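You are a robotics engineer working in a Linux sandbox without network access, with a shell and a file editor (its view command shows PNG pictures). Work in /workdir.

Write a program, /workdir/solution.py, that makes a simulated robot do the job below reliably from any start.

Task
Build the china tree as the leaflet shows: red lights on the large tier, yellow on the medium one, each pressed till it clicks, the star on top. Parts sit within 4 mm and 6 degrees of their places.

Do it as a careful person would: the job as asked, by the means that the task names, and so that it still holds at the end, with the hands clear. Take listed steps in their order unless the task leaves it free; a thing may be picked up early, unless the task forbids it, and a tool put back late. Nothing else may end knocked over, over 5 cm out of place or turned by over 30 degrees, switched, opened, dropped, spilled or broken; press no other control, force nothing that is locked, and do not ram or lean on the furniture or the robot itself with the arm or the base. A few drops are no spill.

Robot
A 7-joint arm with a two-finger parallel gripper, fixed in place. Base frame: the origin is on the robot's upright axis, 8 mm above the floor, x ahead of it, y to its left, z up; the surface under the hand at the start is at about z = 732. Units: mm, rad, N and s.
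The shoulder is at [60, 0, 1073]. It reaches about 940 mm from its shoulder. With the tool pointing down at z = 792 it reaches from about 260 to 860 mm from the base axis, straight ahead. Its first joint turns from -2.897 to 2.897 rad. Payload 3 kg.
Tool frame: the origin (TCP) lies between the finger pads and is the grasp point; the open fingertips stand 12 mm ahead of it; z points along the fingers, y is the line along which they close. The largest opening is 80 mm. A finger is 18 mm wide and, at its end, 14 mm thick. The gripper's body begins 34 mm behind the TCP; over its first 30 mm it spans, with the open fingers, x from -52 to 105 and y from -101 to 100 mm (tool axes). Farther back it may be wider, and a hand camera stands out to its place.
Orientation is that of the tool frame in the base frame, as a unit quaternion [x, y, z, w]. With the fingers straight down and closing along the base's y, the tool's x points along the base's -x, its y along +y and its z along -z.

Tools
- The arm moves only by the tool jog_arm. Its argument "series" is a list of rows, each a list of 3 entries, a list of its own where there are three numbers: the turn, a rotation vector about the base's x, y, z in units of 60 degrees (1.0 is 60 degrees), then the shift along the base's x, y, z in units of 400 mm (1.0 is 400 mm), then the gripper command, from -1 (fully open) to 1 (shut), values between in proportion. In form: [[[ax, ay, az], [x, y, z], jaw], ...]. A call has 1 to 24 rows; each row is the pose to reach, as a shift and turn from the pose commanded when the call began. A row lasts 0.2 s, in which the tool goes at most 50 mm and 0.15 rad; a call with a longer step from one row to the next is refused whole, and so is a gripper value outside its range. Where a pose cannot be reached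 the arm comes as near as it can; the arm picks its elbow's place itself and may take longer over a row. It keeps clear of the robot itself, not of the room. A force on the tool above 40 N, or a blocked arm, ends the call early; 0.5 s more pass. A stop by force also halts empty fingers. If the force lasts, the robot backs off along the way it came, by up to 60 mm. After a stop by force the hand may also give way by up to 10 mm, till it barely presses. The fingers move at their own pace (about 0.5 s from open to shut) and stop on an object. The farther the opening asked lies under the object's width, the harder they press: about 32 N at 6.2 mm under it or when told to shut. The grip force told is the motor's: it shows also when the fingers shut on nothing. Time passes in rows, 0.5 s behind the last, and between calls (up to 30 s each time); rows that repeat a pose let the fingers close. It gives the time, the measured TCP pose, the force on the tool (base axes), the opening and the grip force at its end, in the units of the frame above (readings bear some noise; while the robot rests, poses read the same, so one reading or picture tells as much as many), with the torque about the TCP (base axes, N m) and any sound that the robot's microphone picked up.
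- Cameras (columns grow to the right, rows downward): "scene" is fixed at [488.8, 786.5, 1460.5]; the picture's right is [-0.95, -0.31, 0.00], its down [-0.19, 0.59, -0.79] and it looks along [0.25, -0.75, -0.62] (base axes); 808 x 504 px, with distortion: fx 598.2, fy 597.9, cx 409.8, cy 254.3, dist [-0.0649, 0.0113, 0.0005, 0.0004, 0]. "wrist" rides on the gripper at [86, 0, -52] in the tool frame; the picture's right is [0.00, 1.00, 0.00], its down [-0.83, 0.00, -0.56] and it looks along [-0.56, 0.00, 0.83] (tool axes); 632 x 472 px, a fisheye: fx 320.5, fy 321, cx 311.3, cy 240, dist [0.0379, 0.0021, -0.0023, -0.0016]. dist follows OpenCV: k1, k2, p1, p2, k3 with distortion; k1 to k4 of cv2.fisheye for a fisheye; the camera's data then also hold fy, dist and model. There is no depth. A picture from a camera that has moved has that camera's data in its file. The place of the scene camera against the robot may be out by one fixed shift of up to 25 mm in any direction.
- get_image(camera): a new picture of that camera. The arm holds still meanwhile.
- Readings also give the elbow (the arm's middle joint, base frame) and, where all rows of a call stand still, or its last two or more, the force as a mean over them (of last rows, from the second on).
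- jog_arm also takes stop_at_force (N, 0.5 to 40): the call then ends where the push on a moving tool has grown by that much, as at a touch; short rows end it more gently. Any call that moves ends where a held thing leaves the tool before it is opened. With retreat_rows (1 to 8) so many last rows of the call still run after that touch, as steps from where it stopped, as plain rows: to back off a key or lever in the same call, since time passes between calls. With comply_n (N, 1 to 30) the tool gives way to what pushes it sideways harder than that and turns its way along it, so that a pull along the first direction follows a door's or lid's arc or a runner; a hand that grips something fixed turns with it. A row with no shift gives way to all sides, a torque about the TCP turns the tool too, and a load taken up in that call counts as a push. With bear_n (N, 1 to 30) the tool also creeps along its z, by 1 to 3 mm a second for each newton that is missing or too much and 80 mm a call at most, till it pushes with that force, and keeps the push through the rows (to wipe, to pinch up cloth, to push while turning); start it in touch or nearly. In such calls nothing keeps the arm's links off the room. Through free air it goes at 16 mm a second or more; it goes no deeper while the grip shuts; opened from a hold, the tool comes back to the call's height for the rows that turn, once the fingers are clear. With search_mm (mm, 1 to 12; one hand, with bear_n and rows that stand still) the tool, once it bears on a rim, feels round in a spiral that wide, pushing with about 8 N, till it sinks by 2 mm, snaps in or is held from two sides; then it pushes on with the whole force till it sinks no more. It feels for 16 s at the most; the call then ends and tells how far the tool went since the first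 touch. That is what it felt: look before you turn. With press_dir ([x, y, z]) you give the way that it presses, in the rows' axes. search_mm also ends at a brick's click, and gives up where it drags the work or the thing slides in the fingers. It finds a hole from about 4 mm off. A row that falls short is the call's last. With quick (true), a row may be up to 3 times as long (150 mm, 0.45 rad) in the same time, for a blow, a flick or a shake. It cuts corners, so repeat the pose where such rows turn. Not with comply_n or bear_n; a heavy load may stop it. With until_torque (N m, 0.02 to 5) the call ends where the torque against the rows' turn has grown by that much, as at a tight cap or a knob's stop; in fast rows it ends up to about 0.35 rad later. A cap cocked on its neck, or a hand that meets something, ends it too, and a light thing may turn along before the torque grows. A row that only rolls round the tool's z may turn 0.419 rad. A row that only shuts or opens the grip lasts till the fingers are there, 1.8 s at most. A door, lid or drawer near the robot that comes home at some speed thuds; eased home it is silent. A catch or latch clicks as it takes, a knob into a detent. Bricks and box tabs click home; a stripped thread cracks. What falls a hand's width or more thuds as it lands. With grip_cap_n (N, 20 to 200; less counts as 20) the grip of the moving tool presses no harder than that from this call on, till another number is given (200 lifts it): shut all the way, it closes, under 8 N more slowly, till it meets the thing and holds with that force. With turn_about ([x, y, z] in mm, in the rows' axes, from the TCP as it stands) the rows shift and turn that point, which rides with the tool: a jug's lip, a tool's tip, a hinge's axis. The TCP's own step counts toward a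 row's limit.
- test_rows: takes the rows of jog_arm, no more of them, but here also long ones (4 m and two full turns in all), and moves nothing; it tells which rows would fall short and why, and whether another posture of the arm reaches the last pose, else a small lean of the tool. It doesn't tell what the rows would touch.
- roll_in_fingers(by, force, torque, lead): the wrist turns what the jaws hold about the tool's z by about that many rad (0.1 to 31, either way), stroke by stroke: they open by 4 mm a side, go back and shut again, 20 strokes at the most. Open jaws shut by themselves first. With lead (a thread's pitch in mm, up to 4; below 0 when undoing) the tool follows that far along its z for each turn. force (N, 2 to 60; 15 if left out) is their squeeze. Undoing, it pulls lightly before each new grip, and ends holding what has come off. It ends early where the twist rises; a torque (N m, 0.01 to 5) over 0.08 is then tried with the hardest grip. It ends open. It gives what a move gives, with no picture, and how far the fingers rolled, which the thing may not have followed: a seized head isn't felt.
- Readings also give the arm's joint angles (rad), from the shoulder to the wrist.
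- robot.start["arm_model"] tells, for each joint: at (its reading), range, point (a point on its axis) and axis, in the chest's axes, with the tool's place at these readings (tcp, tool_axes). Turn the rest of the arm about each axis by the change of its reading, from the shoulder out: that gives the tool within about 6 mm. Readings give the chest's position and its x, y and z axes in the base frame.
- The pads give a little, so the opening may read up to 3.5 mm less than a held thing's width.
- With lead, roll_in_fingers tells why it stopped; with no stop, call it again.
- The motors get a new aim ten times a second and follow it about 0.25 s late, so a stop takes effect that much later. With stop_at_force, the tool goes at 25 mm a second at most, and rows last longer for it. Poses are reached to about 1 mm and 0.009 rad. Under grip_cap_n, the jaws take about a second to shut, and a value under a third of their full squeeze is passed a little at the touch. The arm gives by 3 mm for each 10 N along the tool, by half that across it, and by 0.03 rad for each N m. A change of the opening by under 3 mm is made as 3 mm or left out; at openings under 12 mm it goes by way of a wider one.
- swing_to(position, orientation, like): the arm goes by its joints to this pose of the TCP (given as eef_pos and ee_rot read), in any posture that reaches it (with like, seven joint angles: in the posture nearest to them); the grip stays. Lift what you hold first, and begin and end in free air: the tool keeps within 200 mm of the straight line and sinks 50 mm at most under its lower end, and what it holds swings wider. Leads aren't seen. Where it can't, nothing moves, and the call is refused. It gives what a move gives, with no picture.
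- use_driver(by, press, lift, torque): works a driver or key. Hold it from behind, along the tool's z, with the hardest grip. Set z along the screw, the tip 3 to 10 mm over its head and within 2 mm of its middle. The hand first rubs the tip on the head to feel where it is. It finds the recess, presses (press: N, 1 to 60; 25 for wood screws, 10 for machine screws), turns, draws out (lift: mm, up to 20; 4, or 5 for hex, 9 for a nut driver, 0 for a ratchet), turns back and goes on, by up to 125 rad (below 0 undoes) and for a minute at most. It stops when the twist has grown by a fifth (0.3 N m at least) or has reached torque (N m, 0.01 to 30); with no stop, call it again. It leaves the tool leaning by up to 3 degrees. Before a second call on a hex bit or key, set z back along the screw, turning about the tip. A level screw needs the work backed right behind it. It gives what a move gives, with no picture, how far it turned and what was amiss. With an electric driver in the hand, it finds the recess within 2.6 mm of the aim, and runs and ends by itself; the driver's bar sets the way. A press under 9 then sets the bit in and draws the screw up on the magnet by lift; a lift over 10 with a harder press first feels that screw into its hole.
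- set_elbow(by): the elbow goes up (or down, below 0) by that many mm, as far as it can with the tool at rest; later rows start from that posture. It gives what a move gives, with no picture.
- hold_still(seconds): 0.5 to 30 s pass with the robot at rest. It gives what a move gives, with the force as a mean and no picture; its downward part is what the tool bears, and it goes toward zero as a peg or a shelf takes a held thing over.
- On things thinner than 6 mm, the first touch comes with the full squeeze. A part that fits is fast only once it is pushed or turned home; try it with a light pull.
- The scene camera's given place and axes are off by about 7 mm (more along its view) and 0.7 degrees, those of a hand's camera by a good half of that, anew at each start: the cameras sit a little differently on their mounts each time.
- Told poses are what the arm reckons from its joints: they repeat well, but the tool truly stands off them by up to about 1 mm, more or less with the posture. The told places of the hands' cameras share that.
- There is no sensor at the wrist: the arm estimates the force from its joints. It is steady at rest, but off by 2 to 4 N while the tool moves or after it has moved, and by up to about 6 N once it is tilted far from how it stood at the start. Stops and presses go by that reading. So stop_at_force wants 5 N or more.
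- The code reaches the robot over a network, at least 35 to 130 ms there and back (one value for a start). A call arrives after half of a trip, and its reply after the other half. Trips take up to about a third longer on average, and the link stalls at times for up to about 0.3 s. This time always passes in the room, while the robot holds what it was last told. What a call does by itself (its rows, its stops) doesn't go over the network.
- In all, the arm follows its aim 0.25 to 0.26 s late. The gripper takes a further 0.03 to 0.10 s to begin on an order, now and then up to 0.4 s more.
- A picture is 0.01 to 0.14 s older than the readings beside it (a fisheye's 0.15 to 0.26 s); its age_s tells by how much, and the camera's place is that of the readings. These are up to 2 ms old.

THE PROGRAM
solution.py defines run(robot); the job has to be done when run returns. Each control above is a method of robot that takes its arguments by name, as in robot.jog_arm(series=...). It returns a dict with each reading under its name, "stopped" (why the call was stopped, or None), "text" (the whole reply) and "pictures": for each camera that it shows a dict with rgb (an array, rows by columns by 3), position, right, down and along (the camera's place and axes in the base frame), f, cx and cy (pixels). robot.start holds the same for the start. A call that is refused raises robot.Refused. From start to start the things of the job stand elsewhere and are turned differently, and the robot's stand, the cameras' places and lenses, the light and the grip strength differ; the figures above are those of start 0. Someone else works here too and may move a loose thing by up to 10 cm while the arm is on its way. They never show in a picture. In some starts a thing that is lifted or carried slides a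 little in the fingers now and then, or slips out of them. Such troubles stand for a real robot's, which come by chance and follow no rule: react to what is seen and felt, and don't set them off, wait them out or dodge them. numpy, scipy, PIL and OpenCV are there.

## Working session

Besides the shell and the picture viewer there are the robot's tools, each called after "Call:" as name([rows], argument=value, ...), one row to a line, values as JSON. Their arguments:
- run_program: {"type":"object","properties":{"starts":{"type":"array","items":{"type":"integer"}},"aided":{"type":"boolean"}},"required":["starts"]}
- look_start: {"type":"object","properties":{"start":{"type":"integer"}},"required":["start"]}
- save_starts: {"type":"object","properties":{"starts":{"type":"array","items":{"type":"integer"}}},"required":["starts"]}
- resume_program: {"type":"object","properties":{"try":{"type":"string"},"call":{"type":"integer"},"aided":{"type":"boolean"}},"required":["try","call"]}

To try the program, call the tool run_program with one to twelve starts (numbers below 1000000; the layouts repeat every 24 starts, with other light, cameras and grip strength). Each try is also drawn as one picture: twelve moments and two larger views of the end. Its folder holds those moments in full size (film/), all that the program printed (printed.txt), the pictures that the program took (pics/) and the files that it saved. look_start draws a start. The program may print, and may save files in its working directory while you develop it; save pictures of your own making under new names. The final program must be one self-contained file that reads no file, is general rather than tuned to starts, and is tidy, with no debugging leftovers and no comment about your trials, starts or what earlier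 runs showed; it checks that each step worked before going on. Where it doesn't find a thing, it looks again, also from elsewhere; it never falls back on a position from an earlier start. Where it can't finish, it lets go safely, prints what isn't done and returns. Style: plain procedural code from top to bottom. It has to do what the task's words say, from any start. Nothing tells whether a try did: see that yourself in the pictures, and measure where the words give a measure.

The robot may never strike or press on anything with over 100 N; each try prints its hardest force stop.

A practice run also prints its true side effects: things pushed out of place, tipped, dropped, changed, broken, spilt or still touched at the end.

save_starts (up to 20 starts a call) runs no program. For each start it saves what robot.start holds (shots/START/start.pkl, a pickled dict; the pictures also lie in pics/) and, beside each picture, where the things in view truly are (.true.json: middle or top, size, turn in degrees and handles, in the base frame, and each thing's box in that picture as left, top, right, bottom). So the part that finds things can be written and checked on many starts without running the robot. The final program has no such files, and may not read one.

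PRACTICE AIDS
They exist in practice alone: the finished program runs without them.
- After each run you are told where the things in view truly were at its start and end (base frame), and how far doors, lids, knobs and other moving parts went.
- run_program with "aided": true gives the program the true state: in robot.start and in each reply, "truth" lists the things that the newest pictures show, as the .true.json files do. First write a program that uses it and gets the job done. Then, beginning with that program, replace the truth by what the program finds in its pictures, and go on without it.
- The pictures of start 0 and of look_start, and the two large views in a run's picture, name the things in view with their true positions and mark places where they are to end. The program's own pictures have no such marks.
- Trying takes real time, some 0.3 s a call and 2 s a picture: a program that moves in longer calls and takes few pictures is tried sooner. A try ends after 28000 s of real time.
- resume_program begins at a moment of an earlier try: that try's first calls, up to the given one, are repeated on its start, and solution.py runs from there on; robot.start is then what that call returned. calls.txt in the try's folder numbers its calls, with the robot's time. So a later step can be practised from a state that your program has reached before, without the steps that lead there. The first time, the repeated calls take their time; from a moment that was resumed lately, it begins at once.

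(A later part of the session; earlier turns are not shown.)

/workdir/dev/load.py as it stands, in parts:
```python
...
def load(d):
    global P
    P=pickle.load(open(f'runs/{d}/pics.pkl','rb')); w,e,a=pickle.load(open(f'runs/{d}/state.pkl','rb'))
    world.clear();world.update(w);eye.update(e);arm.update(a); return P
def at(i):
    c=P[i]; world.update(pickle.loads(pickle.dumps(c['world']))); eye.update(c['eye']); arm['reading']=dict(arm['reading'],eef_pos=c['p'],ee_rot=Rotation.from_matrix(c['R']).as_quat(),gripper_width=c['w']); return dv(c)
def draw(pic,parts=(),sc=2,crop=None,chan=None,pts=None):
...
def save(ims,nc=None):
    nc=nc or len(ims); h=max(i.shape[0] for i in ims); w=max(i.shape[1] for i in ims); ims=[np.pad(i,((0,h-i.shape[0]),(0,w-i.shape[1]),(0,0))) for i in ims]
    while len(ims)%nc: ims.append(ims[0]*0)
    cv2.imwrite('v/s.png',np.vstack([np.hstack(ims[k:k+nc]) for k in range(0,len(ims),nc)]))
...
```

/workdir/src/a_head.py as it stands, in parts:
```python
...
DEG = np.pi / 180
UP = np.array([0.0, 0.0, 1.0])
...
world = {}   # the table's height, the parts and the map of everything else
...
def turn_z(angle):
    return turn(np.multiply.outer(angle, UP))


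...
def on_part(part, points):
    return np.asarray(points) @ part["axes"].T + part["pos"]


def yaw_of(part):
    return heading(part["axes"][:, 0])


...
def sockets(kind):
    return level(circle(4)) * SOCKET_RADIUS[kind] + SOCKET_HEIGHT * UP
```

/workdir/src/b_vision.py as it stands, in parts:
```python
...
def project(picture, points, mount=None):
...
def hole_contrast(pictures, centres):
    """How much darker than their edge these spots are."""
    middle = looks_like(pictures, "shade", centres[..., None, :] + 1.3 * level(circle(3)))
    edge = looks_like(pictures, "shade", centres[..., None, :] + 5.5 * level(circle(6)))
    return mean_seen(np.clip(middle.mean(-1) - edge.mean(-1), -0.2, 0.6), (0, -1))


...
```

```bash
cd /workdir && cat src/b_vision.py src/e_survey.py
```

```text
# ---------------------------------------------------------------- pictures

def camera_pose(picture, mount=None):
    """The camera's place and axes (rows), corrected by the mount's error."""
    mount = eye["mount"] if mount is None else mount
    return picture["position"] + mount[:3] @ picture["axes"], turn(mount[3:] * DEG).T @ picture["axes"]


def project(picture, points, mount=None):
    place, axes = camera_pose(picture, mount)
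    seen = (points - place) @ axes.T
    radius = np.hypot(seen[..., 0], seen[..., 1]) + 1e-9
    angle = np.minimum(np.arctan2(radius, seen[..., 2]), 1.4)
    scale = angle * np.polyval([*picture["dist"][3::-1], 1], angle ** 2) / radius
    return seen[..., :2] * scale[..., None] * [picture["f"], picture["fy"]] + [picture["cx"], picture["cy"]]


def sample(image, pixels):
    return ndimage.map_coordinates(image, [pixels[..., 1], pixels[..., 0]], order=1, output=np.float32)


def ramp(value, low, high):
    return np.clip((value - low) / (high - low), 0, 1)


def develop(raw):
    """Add to a picture how much each pixel looks like each material, and where the hand hides the view."""
    picture = dict(raw, position=np.array(raw["position"], float))
    picture["axes"] = Rotation.from_matrix([raw["right"], raw["down"], raw["along"]]).as_matrix()
    position, axes, opening = raw["hand"]
    clear = np.zeros(raw["rgb"].shape[:2], np.uint8)
    cv2.circle(clear, (int(raw["cx"]), int(raw["cy"])), int(1.07 * raw["f"]), 1, -1)
    for piece in finger_pieces(opening) + [box_points([20], np.linspace(-100, 100, 9), [-35, -70])]:
        pixels = project(picture, piece @ axes.T + position)
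        cv2.fillConvexPoly(clear, cv2.convexHull(pixels.astype(np.int32)), 0)
    margin = 9 if eye["mount"].any() else 41
    picture["clear"] = cv2.erode(clear, np.ones((margin, margin), np.uint8))

    logs = np.log(cv2.GaussianBlur(raw["rgb"].astype(np.float32), (0, 0), 0.8) + 4)
    chroma = logs[..., ::2] - logs[..., 1:2]
    if "wood" not in eye:
        eye["wood"] = np.median(chroma[picture["clear"] > 0], axis=0)
    warm, blue = np.moveaxis(chroma - eye["wood"], -1, 0)
    soft_warm, soft_blue = cv2.blur(warm, (3, 3)), cv2.blur(blue, (3, 3))
    picture["dark"] = -raw["rgb"][..., 0].astype(np.float32) / 100
    picture["shade"] = -logs[..., 1]
    picture["green"] = ramp(-warm, 0.08, 0.18) * ramp(blue, 0.3, 0.2)
    picture["red"] = ramp(warm + 0.8 * np.minimum(blue, 0.1), 0.25, 0.7)
    picture["yellow"] = picture["star"] = ramp(-blue - 0.7 * abs(warm), 0.08, 0.4)
    picture["teak"] = ramp(warm, 0.1, 0.22)
    picture["white"] = ramp(soft_blue, 0.02, 0.1) * ramp(abs(soft_warm + 0.04), 0.12, 0.07)
    picture["wood"] = ramp(abs(soft_warm), 0.09, 0.05) * ramp(abs(soft_blue + 0.03), 0.105, 0.075)
    return picture


def looks_like(pictures, colour, points):
    """For each picture how much each point has this colour; nan where it is out of view."""
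    values = []
    for picture in pictures:
        pixels = project(picture, points)
        values.append(np.where(sample(picture["clear"], pixels) > 0.99, sample(picture[colour], pixels), np.nan))
    return np.array(values)


def mean_seen(values, axis=None, unseen=0.0):
    return (np.nansum(values, axis) + 1e-6 * unseen) / (np.sum(~np.isnan(values), axis) + 1e-6)


def level_grid(centre, reach, pitch):
    steps = np.arange(-round(reach / pitch), round(reach / pitch) + 1) * pitch
    return np.stack(np.meshgrid(steps, steps, [0.0], indexing="ij"), -1)[:, :, 0] + centre


def mean_under(image, mask):
    return cv2.filter2D(image.astype(np.float32), -1, (mask / mask.sum()).astype(np.float32),
                        borderType=cv2.BORDER_CONSTANT)


# ---------------------------------------------------------------- measuring by edges

def outlines(part, viewpoint):
    """The colour that fills a part's outlines, the outlines (closed curves) and which points face the camera."""
    kind = part["kind"]
    if kind == "block":
        curves = on_part(part, BLOCK_HOLES[:, None] + 3.2 * level(circle(16)))
        return "dark", curves, np.ones(curves.shape[:2], bool)
    if kind == "plinth":
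        curves = on_part(part, 73 * level(circle(120)) + 8.5 * UP)[None]
        return "white", curves, np.ones(curves.shape[:2], bool)
    view = (viewpoint - part["pos"]) @ part["axes"]
    points = rim(kind, 160)
    slope = np.sum((view - points)[:, :2] * unit(points[:, :2]), 1) / (view[2] - RIM_HEIGHT)
    facing = (slope > (-0.3 if kind == "small" else -0.6)) & (slope < 1.3)
    return "dark", on_part(part, points)[None], facing[None]


def find_edges(picture, part, reach, mount):
    """Search across a part's predicted outlines for the true ones."""
    colour, curves, facing = outlines(part, camera_pose(picture, mount)[0])
    pixels = project(picture, curves, mount)
    tangent = unit(np.roll(pixels, -1, 1) - np.roll(pixels, 1, 1))
    normal = tangent[..., ::-1] * [1, -1]
    normal *= np.sign(np.sum(normal * (pixels - pixels.mean(1, keepdims=True)), (1, 2), keepdims=True))
    steps = np.arange(-reach - 1, reach + 1.01, 0.2)
    lines = pixels[:, :, None] + normal[:, :, None] * steps[:, None]
    drop = -5 * ndimage.gaussian_filter1d(sample(picture[colour], lines), 4, order=1, mode="nearest")
    facing = facing & (sample(picture["clear"], lines).min(-1) > 0.99)
    return pixels + normal * steps[drop.argmax(-1)][..., None], normal, facing & (drop.max(-1) > 0.06), facing


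def fit(part, pictures, freedom, frame=np.eye(3), reaches=(6, 3, 2), mount_freedom=(0,) * 6):
    """Fit a part's pose, and the camera's mount if that is left free, to the edges in the pictures.

    A freedom is the expected error along and about the frame's axes (mm, degrees). Returns the
    part at its new pose, the mount, and the share of its visible outline that lies on an edge."""
    scale = np.array([*freedom, *mount_freedom], float)
    free = np.flatnonzero(scale)

    def apply(x):
        change = np.zeros(12)
        change[free] = x * scale[free]
        moved = dict(part, pos=part["pos"] + frame @ change[:3], axes=turn(frame @ change[3:6] * DEG) @ part["axes"])
        return moved, eye["mount"] + change[6:]

    def misfit(x, edges):
        moved, mount = apply(x)
        gaps = [0.3 * x]
        for picture, (pixels, normal, found, _) in zip(pictures, edges):
            curves = outlines(moved, camera_pose(picture, mount)[0])[1]
            gaps.append(np.sum((project(picture, curves, mount) - pixels) * normal, -1)[found])
        return np.concatenate(gaps)

    x = np.zeros(len(free))
    for reach in reaches:
        moved, mount = apply(x)
        edges = [find_edges(picture, moved, reach, mount) for picture in pictures]
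        x = least_squares(misfit, x, loss="soft_l1" if reach > 3 else "cauchy", f_scale=0.6, args=(edges,),
                          max_nfev=25).x
    on_edge = np.sum(abs(misfit(x, edges)[len(x):]) < 1.0)
    return *apply(x), on_edge / sum(max(visible.sum(), 0.3 * visible.size) for *_, visible in edges)


# ---------------------------------------------------------------- finding the parts

def find_shape(kind, pictures, centre, reach):
    """Roughly find the plinth, a tier or the block, with its foot at the centre's height,
    by its colour, its size and the bare table round it."""
    colour, height = {"plinth": ("white", 9), "block": ("teak", 16)}.get(kind, ("green", RIM_HEIGHT))
    grid = level_grid(centre + height * UP, reach + 130, 4)
    inside = mean_seen(looks_like(pictures, colour, grid), 0, 0.4)
    around = np.nan_to_num(np.fmax.reduce(looks_like(pictures, "wood", grid)), nan=0.5)
    offsets = level_grid(0, 140, 4)
    best_score, best = 0.4, None
    for yaw in np.arange(0, 180, 4) * DEG if kind == "block" else [0.0]:
        if kind == "block":
            beyond = (abs(offsets @ turn_z(yaw)) - BLOCK_SIZE / 2)[..., :2].max(-1)
        else:
            beyond = np.linalg.norm(offsets, axis=-1) - RIM_RADIUS.get(kind, 74)
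        score = mean_under(inside, (beyond < 0) & (beyond > -30)) - mean_under(inside, (beyond > 2) & (beyond < 16))
        if centre[2] < world["table"] + 20:
            score *= ramp(mean_under(around, (beyond > 12) & (beyond < 26)), 0.1, 0.5)
        if score.max() > best_score:
            position = grid.reshape(-1, 3)[score.argmax()] - height * UP
            best_score, best = score.max(), new_part(kind, position, turn_z(yaw))
    return best


def hole_contrast(pictures, centres):
    """How much darker than their edge these spots are."""
    middle = looks_like(pictures, "shade", centres[..., None, :] + 1.3 * level(circle(3)))
    edge = looks_like(pictures, "shade", centres[..., None, :] + 5.5 * level(circle(6)))
    return mean_seen(np.clip(middle.mean(-1) - edge.mean(-1), -0.2, 0.6), (0, -1))


def align(part, pictures):
    """Settle a roughly found part: a tier by its lobes and sockets, the block by its holes."""
    kind = part["kind"]
    if kind == "plinth":
        return part
    shifts = level_grid(part["pos"], 12, 2).reshape(-1, 1, 1, 3)
    if kind == "block":
        axes = turn_z(yaw_of(part) + np.add(*combinations([0, 180], np.arange(-6, 7, 2))) * DEG)
        score = hole_contrast(pictures, shifts + BLOCK_HOLES @ axes.transpose(0, 2, 1))
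    else:
        axes = turn_z(np.arange(0, 45, 5) * DEG)
        inner, outer = (looks_like(pictures, "dark", shifts + rim(kind, 64, outward) @ axes.transpose(0, 2, 1))
                        for outward in (-2.5, 2.5))
        score = mean_seen(np.clip(inner - outer, -0.6, 0.6), (0, -1))
    i, j = np.unravel_index(score.argmax(), score.shape)
    return dict(part, pos=shifts[i, 0, 0], axes=axes[j])


def face_sockets(tier, pictures):
    """Turn a tier's frame by whole lobes, so that it fits the sockets and the lights in them."""
    if tier["kind"] not in SOCKET_RADIUS:
        return tier
    filled = [light["socket"] for light in lights_on(tier)]

    def score(choice):
        holes = on_part(choice, sockets(tier["kind"]))
        lit = mean_seen(looks_like(pictures, COLOUR[tier["kind"]], holes[:, None] + np.outer([9, 13, 17], UP)), (0, -1))
        return np.where(np.isin(range(4), filled), lit, hole_contrast(pictures, holes)).sum()

    return max((dict(tier, axes=tier["axes"] @ turn_z(angle)) for angle in circle(8)), key=lambda t: round(score(t), 3))


def stands_in(colour, pictures, hole):
    """Whether a light of this colour, or the star, stands in the hole."""
    heights = [20, 28, 36] if colour == "star" else [4, 10, 16]
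    return mean_seen(looks_like(pictures, colour, hole + np.outer(heights, UP))) > 0.7


def match_light(colour, picture, centre):
    """The lying light that fits best close to this spot, and how well it fits (0 to 1)."""
    grid = level_grid(centre, 36, 0.75)
    image = mean_seen(looks_like([picture], colour, grid), 0).astype(np.float32)
    offsets = level_grid(0, 24, 0.75)
    view = camera_pose(picture)[0] - centre
    rays = offsets + np.linspace(-5.6, 5.6, 9).reshape(-1, 1, 1, 1) * view / view[2]
    best_score, best = 0.0, None
    for yaw in circle(90):
        along, across, height = np.moveaxis(rays @ turn_z(yaw), -1, 0)
        radius = np.interp(along + 8.5, *LIGHT_SHAPE.T, left=-1, right=-1)
        template = ramp(np.max(radius - np.hypot(across, height), 0), -0.7, 0.7).astype(np.float32)
        score = cv2.matchTemplate(image, template, cv2.TM_CCORR) * 2
        score /= cv2.matchTemplate(image ** 2, cv2.dilate(template, np.ones((11, 11))), cv2.TM_CCORR) + np.sum(template ** 2)
        if score.max() > best_score:
            i, j = np.add(np.unravel_index(score.argmax(), score.shape), len(offsets) // 2)
            axes = turn_z(yaw) @ turn([0, np.pi / 2, 0])
            best_score, best = score.max(), new_part(colour, grid[i, j] - 8.5 * level(yaw), axes)
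    return best, best_score


def find_lights(colour, pictures, centre, reach):
    """The lights of one colour that lie at the centre's height, the surest first."""
    grid = level_grid(centre, reach, 3)
    fill = mean_seen(looks_like(pictures, colour, grid), 0)
    radius = np.linalg.norm(level_grid(0, 30, 3), axis=-1)
    score = mean_under(fill, radius < 9) - 2 * mean_under(fill, (radius > 22) & (radius < 30))
    peaks = (score == ndimage.maximum_filter(score, 7)) & (score > 0.15) & (room_to_edge(grid) > 5)
    found = []
    for spot in grid[peaks][np.argsort(-score[peaks])][:10]:
        views = [picture for picture in pictures
                 if looks_like([picture], colour, spot + 3 * level(circle(6))).mean() > 0.3
                 and not np.isnan(looks_like([picture], colour, spot + 20 * level(circle(8))).sum())
                 and in_sight(camera_pose(picture)[0], spot)]
        if views:
            light, quality = match_light(colour, min(views, key=lambda p: apart(p["position"], spot)), spot)
            if quality > 0.7 and all(apart(middle_of(light), middle_of(other)) > 9 for other in found):
                found.append(light)
    return found


def middle_of(light):
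    return on_part(light, 8.5 * UP)


# ---------------------------------------------------------------- getting to know the table

def work_direction():
    """The heading from the shoulder to the green parts, by the fixed camera."""
    scene = arm["robot"].start["pictures"]["scene"]
    red, green, blue = np.moveaxis(cv2.blur(scene["rgb"], (5, 5)) + 4.0, -1, 0)
    rows, columns = np.nonzero((green > 1.25 * red) & (green > 1.15 * blue))
    rays = np.stack([(columns - scene["cx"]) / scene["f"], (rows - scene["cy"]) / scene["f"], np.ones(len(rows))], -1)
    rays = rays @ np.array([scene["right"], scene["down"], scene["along"]])
    rays = rays[rays[:, 2] < -0.1]
    spots = scene["position"] + rays * (world["table"] + 30 - scene["position"][2]) / rays[:, 2:] - arm["shoulder"]
    spots = spots[np.hypot(spots[:, 0], spots[:, 1]) < 950]
    if len(spots) < 200:
        return heading(arm["pos"] - arm["shoulder"])
    return np.percentile(heading(spots), [2, 98]).mean()


def overview(stations):
    """Pictures from high over the table; a station is a distance and an angle from the work direction."""
    pictures = []
    for distance, angle in stations:
        azimuth = world["direction"] + angle * DEG
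        position = arm["shoulder"] * [1, 1, 0] + distance * level(azimuth) + (world["table"] + 350) * UP
        poses = rank(position, tool_axes(np.array([azimuth + np.pi]), -0.55), 0, 80, 0)
        if poses:
            with suppress(arm["robot"].Refused):
                travel(poses[0])
            pictures.append(take_picture())
    return pictures


def find_large_parts(pictures):
    """Find the block and whatever china stands loose; tell what is not found."""
    missing = []
    for kind in ("block", *PROFILE):
        if kind not in world or world[kind]["state"] == "loose":
            part = find_shape(kind, pictures, world["centre"], 650)
            if part is None:
                missing.append(kind)
            elif kind not in world or apart(part["pos"], world[kind]["pos"]) > 8 or world[kind]["pos"][2] > part["pos"][2] + 8:
                view = [min(pictures, key=lambda p: apart(p["position"], part["pos"]))]
                set_pose(world.setdefault(kind, part), face_sockets(align(part, view), view))
    return missing


def find_loose_lights(pictures):
    """Find the lights that lie on the table or the block; tell the colours of which too few are found."""
    block = world["block"]
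    world["lights"] = [light for light in world["lights"] if light["state"] != "loose"]
    for colour in LIGHTS:
        lying = []
        for light in find_lights(colour, pictures, world["centre"] + LIGHT_RADIUS * UP, 750):
            around = np.fmax.reduce(looks_like(pictures, "wood", middle_of(light) + 26 * level(circle(24))))
            if apart(light["pos"], arm["shoulder"]) < 920 and mean_seen(around) > 0.3:
                lying.append(light)
        for light in find_lights(colour, pictures, block["pos"] + (BLOCK_SIZE[2] + LIGHT_RADIUS) * UP, 140):
            nearest = min(apart(middle_of(light), middle_of(other)) for other in (*lying, *world["lights"], world["star"]))
            if distance_to(block, middle_of(light)) < LIGHT_RADIUS + 0.5 and nearest > 25:
                lying.append(light)
        world["lights"] += lying[:4 - len(lights_of(colour))]
    return [colour for colour in LIGHTS if len(lights_of(colour)) < 4]


def lights_of(colour, *states):
    return [light for light in world["lights"] if light["kind"] == colour and (light["state"] in states or not states)]


def set_pose(part, found):
    """Give a part a new pose, and take along what stands in it."""
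    for other in all_parts():
        if other["state"] != "loose" and other.get("holder") == part["kind"]:
            other["pos"] = on_part(found, (other["pos"] - part["pos"]) @ part["axes"])
            other["axes"] = found["axes"] @ part["axes"].T @ other["axes"]
    part["pos"], part["axes"] = found["pos"], found["axes"]


def lights_on(tier):
    return [light for light in world["lights"] if light["state"] in ("started", "fitted") and light["holder"] == tier["kind"]]


def measure(part, picture):
    """Measure the block, the plinth or a tier in a close picture; tell how far it is from where it was."""
    kind = part["kind"]
    freedom = {"plinth": (3, 3, 0, 0, 0, 0), "block": (3, 3, 3, 0, 0, 2)}.get(kind, (3, 3, 1, 0.5, 0.5, 3))
    if kind in RIM_RADIUS and apart(picture["position"], part["pos"]) > 130:
        freedom = (3, 3, 0, 0, 0, 3)
    found, _, quality = fit(part, [picture], freedom)
    if quality < (0.8 if kind == "block" else 0.7):
        upright = dict(part, axes=turn_z(yaw_of(part)))
        for rough in (upright, find_shape(kind, [picture], part["pos"], 120)):
            if rough:
                other, _, other_quality = fit(align(rough, [picture]), [picture], freedom)
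                if other_quality > quality + 0.05:
                    found, quality = other, other_quality
    if quality < 0.55:
        raise Trouble(f"the {kind} part is not where it was")
    moved = apart(found["pos"], part["pos"])
    if kind in RIM_RADIUS:
        lobes = round((yaw_of(part) - yaw_of(found)) / (45 * DEG))
        found["axes"] = found["axes"] @ turn_z(lobes * 45 * DEG)
        moved += RIM_RADIUS[kind] * abs(wrap(yaw_of(part) - yaw_of(found))) / 2
        if part["state"] == "loose" and (moved > 8 or apart(picture["position"], part["pos"]) < 130):
            found = face_sockets(found, [picture])
    set_pose(part, found)
    return moved


def free_spots(room, ignore=()):
    """Places on the table, in easy reach, with this much room round them."""
    spots = level_grid(world["centre"], 600, 25).reshape(-1, 3)
    spots = spots[(abs(apart(spots, arm["shoulder"]) - 540) < 180) & (room_to_edge(spots) > max(room, 70))]
    return spots[distance_to_all(spots + 5 * UP, ignore) > room]


def touch_table(picture):
    """Feel the table's height with the shut fingers, near the block."""
    spots = free_spots(50)
    patches = spots[:, None] + level_grid(0, 40, 4).reshape(-1, 3)
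    spots = spots[sum(looks_like([picture], colour, patches)[0] for colour in LIGHTS).max(1) < 0.7]
    spots = spots[np.argsort(apart(spots, world["block"]["pos"]))[:40]]
    axes = tool_axes(heading(spots - arm["shoulder"]) + np.pi, 0)
    pose = best(rank(spots + FINGERTIP * UP, axes, apart(spots, world["block"]["pos"]) / 100, 20, 60), "feel the table")
    travel(pose)
    rise(-25, opening=14, pace=8)
    above = feel_down(pose["pos"][2] - 35, 0)
    if above < 1.5:
        raise Trouble("the table is not felt")
    set_table(tool_pose()[0][2] - FINGERTIP)


def set_table(height):
    change = (height - world["table"]) * UP
    for part in all_parts():
        part["pos"] = part["pos"] + change
    world.update({"table": height, "centre": world["centre"] + change, "map corner": world["map corner"] + change})


def calibrate():
    """Turn the hand over the block's holes to learn how the camera sits; see what stands in the holes."""
    block = world["block"]
    close_up = look_down_on(block["pos"], 230)
    measure(block, close_up)
    height, block["pos"][2] = block["pos"][2], world["table"]
    set_table(height)
    world["star"] = dict(new_part("star", on_part(block, STAR_HOLE), block["axes"], "standing"), holder="block")
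    touch_table(close_up)
    position = on_part(block, BLOCK_HOLES.mean(0)) + 90 * UP
    pictures, places = [], []
    for azimuth in heading(position - arm["shoulder"]) + np.array([2.8, 0.8, -1.2]):
        travel(best(rank(position, tool_axes(np.array([azimuth]), 0), 0, 80, 0), "look at the block"))
        pictures.append(take_picture())
        measure(block, pictures[-1])
        places.append(block["pos"])
    equations = [np.hstack([np.eye(3), -picture["axes"].T]) for picture in pictures] + [[[0, 0, 9, 0, 0, 0]]]
    answer = np.linalg.lstsq(np.concatenate(equations), np.append(places, 9 * world["table"]), rcond=None)[0]
    eye["mount"][:3] += answer[3:]
    found, eye["mount"], quality = fit(dict(block, pos=answer[:3]), pictures, (3, 3, 0, 0.1, 0.1, 2),
                                       mount_freedom=(4, 4, 4, 0.5, 0.5, 0.5))
    if quality < 0.7 or np.linalg.norm(eye["mount"][:3]) > 22:
        eye["mount"] = np.zeros(6)
        raise Trouble("the views of the block do not agree")
    set_pose(block, found)
    find_standing_lights(pictures)


def find_standing_lights(pictures):
    world["lights"] = [light for light in world["lights"] if light["state"] != "standing"]
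    for hole in on_part(world["block"], BLOCK_HOLES):
        for colour in LIGHTS:
            if stands_in(colour, pictures, hole):
                world["lights"].append(dict(new_part(colour, hole, np.eye(3), "standing"), holder="block"))


def inspect(tier):
    """Measure a tier from above, and see in which of its sockets lights stand."""
    picture = look_down_on(tier["pos"], 230)
    measure(tier, picture)
    if tier["kind"] not in COLOUR:
        return
    colour, known = COLOUR[tier["kind"]], {light["socket"]: light["state"] for light in lights_on(tier)}
    world["lights"] = [light for light in world["lights"] if light.get("holder") != tier["kind"]]
    for socket, hole in enumerate(on_part(tier, sockets(tier["kind"]))):
        if stands_in(colour, [picture], hole + 3 * UP):
            light = new_part(colour, hole, np.eye(3), known.get(socket, "started"))
            world["lights"].append(dict(light, holder=tier["kind"], socket=socket))


def survey():
    """Look over the whole table, and farther afield if something is missing."""
    if "direction" not in world:
        world["direction"] = work_direction()
        world["centre"] = arm["shoulder"] * [1, 1, 0] + 620 * level(world["direction"]) + world["table"] * UP
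        world.update({"map corner": world["centre"], "room map": np.arange(-150.0, 300, 10).reshape(1, 1, -1)})
    pictures = []
    for stations in ([(500, 0), (500, -30), (720, -22), (720, 0), (720, 22), (500, 30)],
                     [(650, 48), (480, 65), (420, 15), (420, -15), (480, -65), (650, -48), (800, -12), (800, 12)]):
        pictures += overview(stations)
        missing = find_large_parts(pictures)
        if "block" in missing:
            continue
        if not eye["mount"].any():
            map_room(pictures)
            calibrate()
            pictures = [develop(picture) for picture in pictures]
            missing = find_large_parts(pictures)
        map_room(pictures)
        for kind, colour in COLOUR.items():
            if lights_of(colour, "started"):
                inspect(world[kind])
        missing += find_loose_lights(pictures)
        if not missing:
            return
    if not eye["mount"].any() or any(kind not in world for kind in PROFILE):
        raise Trouble("not found: " + ", ".join(missing))
```

```bash
cd /workdir && cat lg mk.sh dev/debug.py dev/ed.py dev/load.py; wc -l runs/034*/log.txt; for s in 18 21 22 12; do echo == $s; cat runs/034_start$s/printed.txt | tail -12; done
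```

```text
#!/bin/bash
# lg run [from] [to] [extra grep -v]
awk -v a=${2:-0} -v b=${3:-99999} '$1+0>=a && $1+0<=b || $1+0==0&&NR>3' /workdir/runs/$1/log.txt | grep -v -e travel -e ' pic ' -e find_large -e set_table -e put_away -e "${4:-zzz}" | sed 's/  */ /g' | cut -c1-190
#!/bin/bash
cd /workdir; cat src/*.py | sed -e :a -e '/^\n*$/{$d;N;ba' -e '}' > solution.py
if [ "$1" != final ]; then cat dev/debug.py >> solution.py; [ -n "$1" ] && echo "_RESUME = ('$1', $2)" >> solution.py && grep "== step $2 " runs/$1/log.txt; fi
python -c "import ast;ast.parse(open('solution.py').read())"


# ======== development instrumentation (not part of the final program)
import time as _time, pickle as _pickle, traceback as _tb, builtins as _b, sys as _sys, zlib as _zlib
_RESUME = None
np.set_printoptions(precision=1, suppress=True, linewidth=200)
_D = {'depth': 0, 'calls': 0, 'pics': [], 'truth': None}
def _log(*a):
    with open('log.txt', 'a') as f: _b.print(f"{_D['calls']:4d} " + ' ' * _D['depth'] + ' '.join(str(x) for x in a), file=f)
def _fmt(v):
    if isinstance(v, dict) and 'kind' in v: return f"{v['kind']}@{v['pos']}/{(heading(v['axes'][:,2]) if lean_of(v)>1 else yaw_of(v))/DEG:.1f}/{lean_of(v)/DEG:.1f}"
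    if isinstance(v, dict) and 'joints' in v: return f"pose{v['pos']} q{v['joints']} c{v['cost']:.1f}"
    if isinstance(v, dict) or callable(v): return ''
    if isinstance(v, float): return f'{v:.2f}'
    if isinstance(v, np.ndarray): return str(v) if v.size <= 7 and v.ndim < 2 else ''
    if isinstance(v, list) and v and isinstance(v[0], dict): return f'<{len(v)}>'
    return str(v)[:60]
def _wrap(name, enter=True):
    f = globals()[name]
    def g(*a, **k):
        s = name + ' ' + ' '.join(_fmt(x) for x in a)
        if enter: _log(s)
        _D['depth'] += 1
        try: r = f(*a, **k)
        except Exception as e:
            _D['depth'] -= 1
            if not getattr(e, 'seen', 0): _log('!!', s, repr(e)); e.seen = 1
            raise
        _D['depth'] -= 1
        if not enter:
            x = ''
            if name in ('measure', 'approach', 'check_held', 'stem_showing'): s = name + ' ' + _fmt(a[0]); x = f"q{_D.get('q', 0):.2f} " + _true(a[0])
            _log(s, '->', _fmt(r), x)
        return r
    globals()[name] = g
def _true(part):
    T = [t for t in _D['truth'] or [] if part['kind'] in t['name']]
    if not T: return ''
    c = on_part(part, {'plinth': 43.5, 'large': 39, 'medium': 37, 'small': 42, 'block': 10, 'star': 20.5}.get(part['kind'], 8.5) * UP)
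    t = min(T, key=lambda t: np.linalg.norm(t['centre'] - c))
    return f"true{t['centre'] - c} y{t['yaw']} t{t['tilt']}"
for _n in 'survey calibrate clear_round_plinth place_plinth seat_tier take_lying bring_to_hand start_in_socket press_home fit_star move_aside lay_down stand_up take_from_block press_in put_away shift_block stand_star inspect'.split():
    if _n in globals(): _wrap(_n)
for _n in 'measure approach check_held feel_down peck travel set_table find_large_parts find_loose_lights is_seated grasp stem_showing'.split(): _wrap(_n, False)
_fit = fit
def fit(*a, **k):
    r = _fit(*a, **k); _D['q'] = r[2]
    if k.get('reaches', (0,))[0] == 14: _log('fit', _fmt(r[0]), f'q{r[2]:.2f}', _true(r[0]), arm['held']['pos'][2] - on_part(r[0], sockets(r[0]['kind']))[apart(on_part(r[0], sockets(r[0]['kind'])), arm['pos']).argmin(), 2].round(1) if arm['held'] and arm['held']['kind'] in LIGHTS else '')
    return r
class _Robot:
    def __init__(s, r): s.r = r; s.start = r.start; s.Refused = r.Refused
    def __getattr__(s, n):
        def f(**k):
            r = getattr(s.r, n)(**k); _D['calls'] += 1
            if n == 'get_image':
                _D['truth'] = r.get('truth'); c = dict(r['pictures'][k['camera']]); p, R = tool_pose()
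                c.update(tag=f"c{_D['calls']}", p=p, R=R, w=arm['reading']['gripper_width'], truth=r.get('truth'), eye=_pickle.loads(_pickle.dumps(eye)),
                         world=_pickle.loads(_pickle.dumps({k: v for k, v in world.items() if not k.endswith(' map')})))
                _D['pics'].append(c); _log('pic', len(_D['pics']) - 1)
            elif r.get('heard') or np.linalg.norm(r['wrist_force']) > 12 or r['stopped'] and (k.get('stop_at_force', 0) > 9 or 'asked' not in r['stopped']):
                _log('*', r.get('heard'), (r['stopped'] or '')[:30], r['eef_pos'], r['wrist_force'], r['gripper_width'], *[f"{t['name'][:3]}{t['centre'][2]:.0f}/{t['tilt']}" for t in r.get('truth') or [] if np.linalg.norm(np.subtract(t['centre'], r['eef_pos'])) < 75])
            if n == 'jog_arm' and _sys._getframe(2).f_code.co_name == 'push_in' and len(k['series']) == 1:
                _D['push'] = _D.get('push', '') + f"{_sys._getframe(2).f_locals['mouth'][2] - r['eef_pos'][2]:.1f}/{r['wrist_force'][2]:.0f} "
            elif _D.get('push'): _log('push', _D.pop('push'))
            _watch(n, k, r)
            return r
        return f
def _watch(n, k, r):
    T = r.get('truth'); O = _D.get('last'); _D['last'] = T
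    if not T or not O or n == 'get_image' or len(T) != len(O): return
    if [t['name'] for t in T] != [t['name'] for t in O]: return
    for t, o in zip(T, O):
        if 'christ' in t['name']: continue
        d = np.subtract(t['centre'], o['centre'])
        if arm['held'] and arm['held']['kind'] in t['name'] and np.linalg.norm(o['centre'] - tool_pose()[0]) < 45:
            R = Rotation.from_quat(r['ee_rot']).as_matrix(); e = (t['centre'] - np.array(r['eef_pos'])) @ R - (o['centre'] - tool_pose()[0]) @ tool_pose()[1]
            if np.linalg.norm(e) > 1.9: _log('~~ in hand', n, t['name'][:6], e, t['yaw'], t['tilt'], r['gripper_width'])
        elif arm['held'] and arm['held']['kind'] in COLOUR and COLOUR[arm['held']['kind']] in t['name'] and t['tilt'] < 10: continue
        elif np.linalg.norm(d) > 7 or abs(t['tilt'] - o['tilt']) > 4:
            _log('~~ moved', n, t['name'][:6], o['centre'], d, t['yaw'] - o['yaw'], t['tilt'], 'tcp', r['eef_pos'], r['gripper_width'])
_attempt = attempt
_D['states'] = {}; _D['step'] = 0
def attempt(name, *a):
    _D['step'] += 1
    if _RESUME:
        if _D['step'] < _RESUME[1]: return True
        if _D['step'] == _RESUME[1]:
            w, e, m = _pickle.loads(_zlib.decompress(_pickle.load(open(f'/workdir/runs/{_RESUME[0]}/states.pkl', 'rb'))[_RESUME[1]]))
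            world.update(w); eye.update(e); arm.update(m)
    _D['states'][_D['step']] = _zlib.compress(_pickle.dumps((dict(world, **{k: v.astype(np.float16) for k, v in world.items() if k.endswith(' map')}), eye, {k: v for k, v in arm.items() if k != 'robot'})), 1)
    _log('== step', _D['step'], name)
    return _attempt(name, *a)
_run = run
def run(robot):
    t = _time.time()
    try: _run(_Robot(robot))
    except Exception: _log(_tb.format_exc()); print(_tb.format_exc()[-600:])
    _log('end', _time.time() - t, _time.process_time(), eye['mount'])
    _pickle.dump(_D['states'], open('states.pkl', 'wb'))
    _pickle.dump(_D['pics'], open('pics.pkl', 'wb'))
    _pickle.dump((world, eye, {k: v for k, v in arm.items() if k != 'robot'}), open('state.pkl', 'wb'))
import re
def sub(f,a,b):
    s=open(f).read(); assert s.count(a)==1,(f,a,s.count(a)); open(f,'w').write(s.replace(a,b))
def fn(f,name,new):
    s=open(f).read(); m=re.search(r'^def %s\(.*?(?=^\S|\Z)'%name,s,re.S|re.M); assert m,name
    open(f,'w').write(s[:m.start()]+(new.strip('\n')+'\n\n\n' if new else '')+s[m.end():])
A,B,C,D,S,F=['src/'+n for n in 'a_head.py b_vision.py c_hand.py d_move.py e_survey.py f_job.py'.split()]; G='dev/debug.py'
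import glob,pickle,time,sys
for _f in sorted(glob.glob('/workdir/src/*.py')): exec(open(_f).read())
np.set_printoptions(precision=2,suppress=True,linewidth=170)
def load(d):
    global P
    P=pickle.load(open(f'runs/{d}/pics.pkl','rb')); w,e,a=pickle.load(open(f'runs/{d}/state.pkl','rb'))
    world.clear();world.update(w);eye.update(e);arm.update(a); return P
def at(i):
    c=P[i]; world.update(pickle.loads(pickle.dumps(c['world']))); eye.update(c['eye']); arm['reading']=dict(arm['reading'],eef_pos=c['p'],ee_rot=Rotation.from_matrix(c['R']).as_quat(),gripper_width=c['w']); return dv(c)
def draw(pic,parts=(),sc=2,crop=None,chan=None,pts=None):
    im=pic['rgb'][:,:,::-1].copy() if chan is None else np.dstack([(pic[chan]*255).clip(0,255).astype(np.uint8)]*3)
    im=cv2.resize(im,None,fx=sc,fy=sc,interpolation=cv2.INTER_CUBIC)
    L=[] if pts is None else [pts]
    for p in parts:
        _,cu,f=outlines(p,camera_pose(pic)[0]); L.append(cu[f])
    for X in L:
        for u in project(pic,X): cv2.circle(im,tuple(((u+.5)*sc-.5).round().astype(int)),1,(255,255,0),-1)
    if crop: im=im[int(crop[1]*sc):int(crop[3]*sc),int(crop[0]*sc):int(crop[2]*sc)]
    return im
def save(ims,nc=None):
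    nc=nc or len(ims); h=max(i.shape[0] for i in ims); w=max(i.shape[1] for i in ims); ims=[np.pad(i,((0,h-i.shape[0]),(0,w-i.shape[1]),(0,0))) for i in ims]
    while len(ims)%nc: ims.append(ims[0]*0)
    cv2.imwrite('v/s.png',np.vstack([np.hstack(ims[k:k+nc]) for k in range(0,len(ims),nc)]))
def dv(c): return develop(dict(c,hand=(c['p'],c['R'],c['w'])))
   470 runs/034_start12/log.txt
   510 runs/034_start18/log.txt
   391 runs/034_start20/log.txt
   415 runs/034_start21/log.txt
   426 runs/034_start22/log.txt
   419 runs/034_start23/log.txt
   404 runs/034_start3/log.txt
   404 runs/034_start8/log.txt
  3439 total
== 18
the medium tier with the yellow lights: the yellow part slipped out of the fingers
the star: the star part cannot be taken from the block
the star: the star part cannot be taken from the block
the star: the star part cannot be taken from the block
the star: the star part cannot be taken from the block
Not done: the star
== 21
the large tier with the red lights: the red part slipped out of the fingers
the large tier with the red lights: the red part slipped out of the fingers
the large tier with the red lights: the yellow part slipped out of the fingers
the medium tier with the yellow lights: no room or reach to take a yellow light
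the medium tier with the yellow lights: no room or reach to take a yellow light
the medium tier with the yellow lights: no room or reach to take a yellow light
the medium tier with the yellow lights: no room or reach to take a yellow light
Not done: the medium tier with the yellow lights, the small tier, the star
== 22
the large tier with the red lights: a red light does not go into its socket
the large tier with the red lights: a red light does not go into its socket
the large tier with the red lights: a red light does not go into its socket
the large tier with the red lights: a red light does not go into its socket
Not done: the large tier with the red lights, the medium tier with the yellow lights, the small tier, the star
== 12
The tree is built.
```

```bash
cd /workdir && grep -n -e block -e star -e '!!' -e '== step' runs/034_start18/log.txt | sed 's/  */ /g' | cut -c1-190 | tail -50
```

```text
1: 0 == step 1 finding the parts
19: 21 measure block@[533.8 -17.7 723.2]/-86.4/0.0 -> 7.17 q1.00 true[ 3.2 -10.3 8.8] y-86.0 t0
26: 30 measure block@[525.9 -22. 726.6]/-86.5/0.0 -> 8.94 q0.98 true[11.1 -6. 5.4] y-86.0 t0
29: 33 measure block@[545.1 -18.5 726.8]/-86.5/0.0 -> 19.50 q0.97 true[-8.1 -9.5 5.2] y-86.0 t0
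32: 36 measure block@[540.2 -37.4 727.6]/-86.7/0.0 -> 19.55 q0.99 true[-3.2 9.4 4.4] y-86.0 t0
53: 60 == step 2 the large tier with the red lights
68: 80 start_in_socket red@[600.2 165.8 737.9]/120.0/90.0 large@[331.4 469.2 731.6]/60.0/0.0
96: 127 start_in_socket red@[ 422.5 -260.8 737.7]/0.0/90.0 large@[331.3 469.1 731.6]/60.2/0.0
121: 169 start_in_socket red@[ 423.3 -251.4 737.7]/-28.0/90.0 large@[331.1 468.7 731.6]/60.7/0.0
149: 216 start_in_socket red@[ 425.8 -263.9 737.6]/28.0/90.0 large@[331.1 466.2 731.6]/60.6/0.0
232: 344 == step 3 the medium tier with the yellow lights
242: 354 start_in_socket yellow@[ 427.6 -263.5 737.8]/28.0/90.0 medium@[742.4 63.2 731.6]/60.0/0.0
260: 384 start_in_socket yellow@[ 532.6 -290.6 737.7]/60.0/90.0 medium@[741.2 61.4 731.6]/57.4/0.0
276: 411 start_in_socket yellow@[421.3 -14.8 737.7]/156.0/90.0 medium@[740.7 60.5 731.6]/57.6/0.0
295: 441 !! travel pose[ 530. -280.4 745.4] q[-0.5 0.5 0. 2.2 0. 0.4 -0.3] c2.7 Trouble('the yellow part slipped out of the fingers')
319: 464 shift_block yellow@[587.3 -35.6 737.8]/-44.0/90.0
326: 473 measure block@[509.8 -28. 731.5]/-86.9/0.2 -> 1.88 q0.98 true[ 0.2 -1. 0.5] y-86.0 t0
352: 514 start_in_socket yellow@[ 607.5 -247.4 738. ]/-92.0/90.0 medium@[740. 61.1 731.2]/57.0/0.2
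412: 596 == step 4 the small tier
436: 619 == step 5 the star
437: 619 fit_star 
438: 619 take_from_block star@[ 539.1 -108.5 751.5]/-86.9/0.2 31.00 0 0.00 [0. 3.1] 7.50
441: 622 measure block@[510.5 -27.3 731.1]/-86.9/0.2 -> 0.92 q1.00 true[-0.4 -1.7 0.9] y-86.0 t0
442: 622 !! take_from_block star@[ 539.1 -108.5 751.5]/-86.9/0.2 31.00 0 0.00 [0. 3.1] 7.50 Trouble('the star part cannot be taken from the block')
459: 640 fit_star 
460: 640 take_from_block star@[ 539.8 -107.9 751.2]/-86.9/0.2 31.00 0 0.00 [0. 3.1] 7.50
463: 643 measure block@[510.4 -27.4 730.9]/-86.9/0.2 -> 0.11 q1.00 true[-0.4 -1.6 1.1] y-86.0 t0
464: 643 !! take_from_block star@[ 539.8 -107.9 751.2]/-86.9/0.2 31.00 0 0.00 [0. 3.1] 7.50 Trouble('the star part cannot be taken from the block')
481: 661 fit_star 
482: 661 take_from_block star@[ 539.8 -107.9 751.2]/-86.9/0.2 31.00 0 0.00 [0. 3.1] 7.50
485: 664 measure block@[510.3 -27.3 730.9]/-86.9/0.2 -> 0.16 q1.00 true[-0.2 -1.7 1.1] y-86.0 t0
486: 664 !! take_from_block star@[ 539.8 -107.9 751.2]/-86.9/0.2 31.00 0 0.00 [0. 3.1] 7.50 Trouble('the star part cannot be taken from the block')
503: 682 fit_star 
504: 682 take_from_block star@[ 539.8 -107.9 751.2]/-86.9/0.2 31.00 0 0.00 [0. 3.1] 7.50
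507: 685 measure block@[510.6 -27.5 731. ]/-86.9/0.2 -> 0.33 q1.00 true[-0.5 -1.5 1. ] y-86.0 t0
508: 685 !! take_from_block star@[ 539.8 -107.9 751.2]/-86.9/0.2 31.00 0 0.00 [0. 3.1] 7.50 Trouble('the star part cannot be taken from the block')
```

```bash
cd /workdir && ./lg 034_start22 55 230 | head -90
```

```text
 55 approach red@[ 554.1 -235.2 750.4]/172.0/90.0 -> True q0.81 true[-1.7 -1. -0.4] y172.0 t90
 57 feel_down 759.15 3 -> -0.05 
 59 grasp red@[ 554.1 -235.2 750.4]/172.0/90.0 [ 545.5 -235.3 759.2] 46 37 -> True 
 59 lay_down red@[ 554.8 -235.3 750.3]/172.0/90.0
 63 feel_down 760.35 3 -> -0.15 
 70 approach red@[ 575.9 -307.7 750.4]/-120.0/90.0 -> False q0.81 true[-2.6 1.1 -0.4] y-31.0 t90
 73 approach red@[ 575.9 -307.7 750.4]/-120.0/90.0 -> True q0.81 true[-2.6 1.1 -0.4] y-31.0 t90
 75 feel_down 759.04 3 -> -0.24 
 77 grasp red@[ 575.9 -307.7 750.4]/-120.0/90.0 [ 569.4 -319. 759. ] 22 12.40 -> True 
 77 start_in_socket red@[ 576. -307.8 750.2]/-120.0/90.0 large@[414.2 363.7 744.2]/45.7/0.0
 82 measure large@[414.1 365.9 744.2]/46.4/0.0 -> 2.74 q0.77 true[ 0.9 -1.9 -0.2] y178.0 t0
 82 check_held red@[350.4 425.8 870. ]/-74.2/0.2 -> None q0.77 true[-0.4 1.2 -0.5] y73.0 t3
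 84 feel_down 791.91 0 -> -0.51 
 89 push -0.7/1 -0.7/6 -0.7/11 -0.7/-0 
 91 check_held red@[349.8 427. 803.5]/-74.2/0.2 -> None q0.77 true[0.2 1. 0. ] y73.0 t3
 93 feel_down 791.51 0 -> 0.19 
 98 push -1.0/3 -1.0/7 -1.0/10 -1.0/-0 
 100 check_held red@[349. 429.1 803.2]/-74.3/0.3 -> None q0.77 true[ 0. 0.9 -0.7] y73.0 t3
 102 feel_down 791.32 0 -> -0.12 
 107 push -1.3/2 -1.3/6 -1.3/9 -1.3/-1 
 109 check_held red@[349.4 425.7 802.9]/-74.2/0.2 -> None q0.77 true[-0.4 0.3 -0.4] y73.0 t3
 111 feel_down 791.51 0 -> -0.01 
 116 push -1.1/4 -1.1/8 -1.1/11 -0.9/1 
 118 check_held red@[348.8 430.6 803. ]/-74.2/0.2 -> None q0.77 true[ 0.2 0.4 -0.5] y73.0 t3
 120 feel_down 791.31 0 -> 0.19 
 125 push -1.3/3 -1.3/8 -1.3/11 -1.2/1 
 127 check_held red@[349.7 424.2 803.3]/-74.3/0.3 -> None q0.77 true[ 0.3 0.8 -0.8] y73.0 t3
 129 feel_down 791.32 0 -> -0.42 
 134 push -1.1/3 -1.0/8 -1.0/11 -1.1/1 
 136 check_held red@[347.6 427.8 803.6]/-74.2/0.2 -> None q0.77 true[-0.6 1.3 -0.1] y73.0 t3
 138 feel_down 791.31 0 -> 0.09 
 143 push -1.2/3 -1.2/8 -1.2/11 -1.2/-0 
 145 check_held red@[347.3 426. 803.1]/-74.2/0.2 -> None q0.77 true[-0.3 1.1 -0.6] y73.0 t3
 147 feel_down 791.51 0 -> -0.71 
 152 push -0.8/3 -0.8/6 -0.8/12 -0.8/1 
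 154 check_held red@[349.2 428.8 802.9]/-74.3/0.3 -> None q0.77 true[-0.2 0.3 -0.4] y73.0 t3
 156 feel_down 791.72 0 -> 0.18 
 159 * None [348.0, 436.0, 791.0] [4.4, -2.6, 11.8] 11.2 red787/3
 161 push -0.8/4 -0.8/6 -0.8/12 -0.8/2 
 163 check_held red@[349.7 427.2 803.4]/-74.2/0.2 -> None q0.77 true[0.3 0.8 0.1] y73.0 t3
 165 feel_down 791.51 0 -> -0.01 
 168 * None [346.2, 439.0, 790.8] [2.0, -2.8, 11.8] 11.2 red787/3
 170 push -0.9/3 -0.9/6 -0.8/12 -0.9/2 
 172 check_held red@[348.9 429.8 803.2]/-74.2/0.2 -> None q0.77 true[ 0.1 1.2 -0.7] y73.0 t3
 174 feel_down 791.31 0 -> 0.29 
 179 push -0.9/2 -0.9/7 -0.9/10 -0.9/-0 
 181 check_held red@[346.3 428.9 803.1]/-74.2/0.2 -> None q0.77 true[-0.3 1.1 -0.6] y73.0 t3
 183 feel_down 791.11 0 -> 0.49 
 188 push -1.3/3 -1.3/7 -1.3/10 -1.3/0 
 190 check_held red@[347.6 424.5 803.1]/-74.2/0.2 -> None q0.77 true[ 0.4 0.5 -0.6] y73.0 t3
 192 feel_down 791.31 0 -> -0.11 
 197 push -1.1/1 -1.1/7 -1.1/9 -1.1/-1 
 199 check_held red@[350.5 425.4 803.1]/-74.3/0.2 -> None q0.77 true[-0.5 0.6 -0.6] y73.0 t3
 201 feel_down 791.71 0 -> -0.11 
 207 push -0.4/1 1.2/-0 3.6/0 4.6/2 4.5/2 
 208 stem_showing red@[345. 430.6 773.7]/-74.2/0.2 -> 10.00 q0.77 true[-0. 0.4 -0.2] y73.0 t4
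 209 !! start_in_socket red@[ 576. -307.8 750.2]/-120.0/90.0 large@[414.2 363.7 744.2]/45.7/0.0 Trouble('a red light does not go into its socket')
 209 lay_down red@[346.5 432.3 803.5]/-74.2/0.2
 214 feel_down 760.00 3 -> -0.80 
 216 survey 
```

```bash
cd /workdir && grep -n -e ' pic ' -e 'measure large' -e find_large runs/034_start22/log.txt | sed 's/  */ /g' | cut -c1-150 | head -30; cat > /tmp/a.py <<'E'
exec(open('dev/load.py').read())
load('034_start22')
ims=[]
for i in (5,14,15):
    p=at(i); print(P[i]['tag'])
    if 'large' not in world: continue
    t=world['large']; u=project(p,t['pos']+30*UP); print(t['pos'],yaw_of(t)/DEG,u)
    for a in (0,45):
        c=dict(t,axes=t['axes']@turn_z(a*DEG)); print(a,hole_contrast([p],on_part(c,sockets('large'))))
    ims.append(draw(p,[t],1.3,pts=on_part(t,sockets('large'))))
save(ims,2)
E
python /tmp/a.py
```

```text
4: 3 pic 0
6: 6 pic 1
8: 9 pic 2
10: 12 pic 3
12: 15 pic 4
14: 18 pic 5
15: 18 find_large_parts <6> -> [] 
18: 21 pic 6
25: 30 pic 7
28: 33 pic 8
31: 36 pic 9
33: 36 find_large_parts <6> -> [] 
38: 39 pic 10
39: 39 measure large@[651.7 488.9 743.5]/8.5/0.5 -> 7.87 q0.81 true[ 0.5 -0.1 0.5] y141.0 t0
47: 52 pic 11
50: 55 pic 12
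58: 70 pic 13
61: 73 pic 14
67: 82 pic 15
68: 82 measure large@[414.1 365.9 744.2]/46.4/0.0 -> 2.74 q0.77 true[ 0.9 -1.9 -0.2] y178.0 t0
72: 91 pic 16
76: 100 pic 17
80: 109 pic 18
84: 118 pic 19
88: 127 pic 20
92: 136 pic 21
96: 145 pic 22
100: 154 pic 23
105: 163 pic 24
110: 172 pic 25
c18
[414.28 365.71 744.2 ] 46.283445252596245 [290.12 254.44]
0 0.0005720852375328898
45 -0.0019936556600333505
c73
[414.21 363.72 744.2 ] 45.7430288068613 [ 29.82 -27.65]
0 0.0
45 0.0
c82
[414.21 363.72 744.2 ] 45.7430288068613 [374.85 178.95]
0 0.29918299586388847
45 -0.006149171245605138
```

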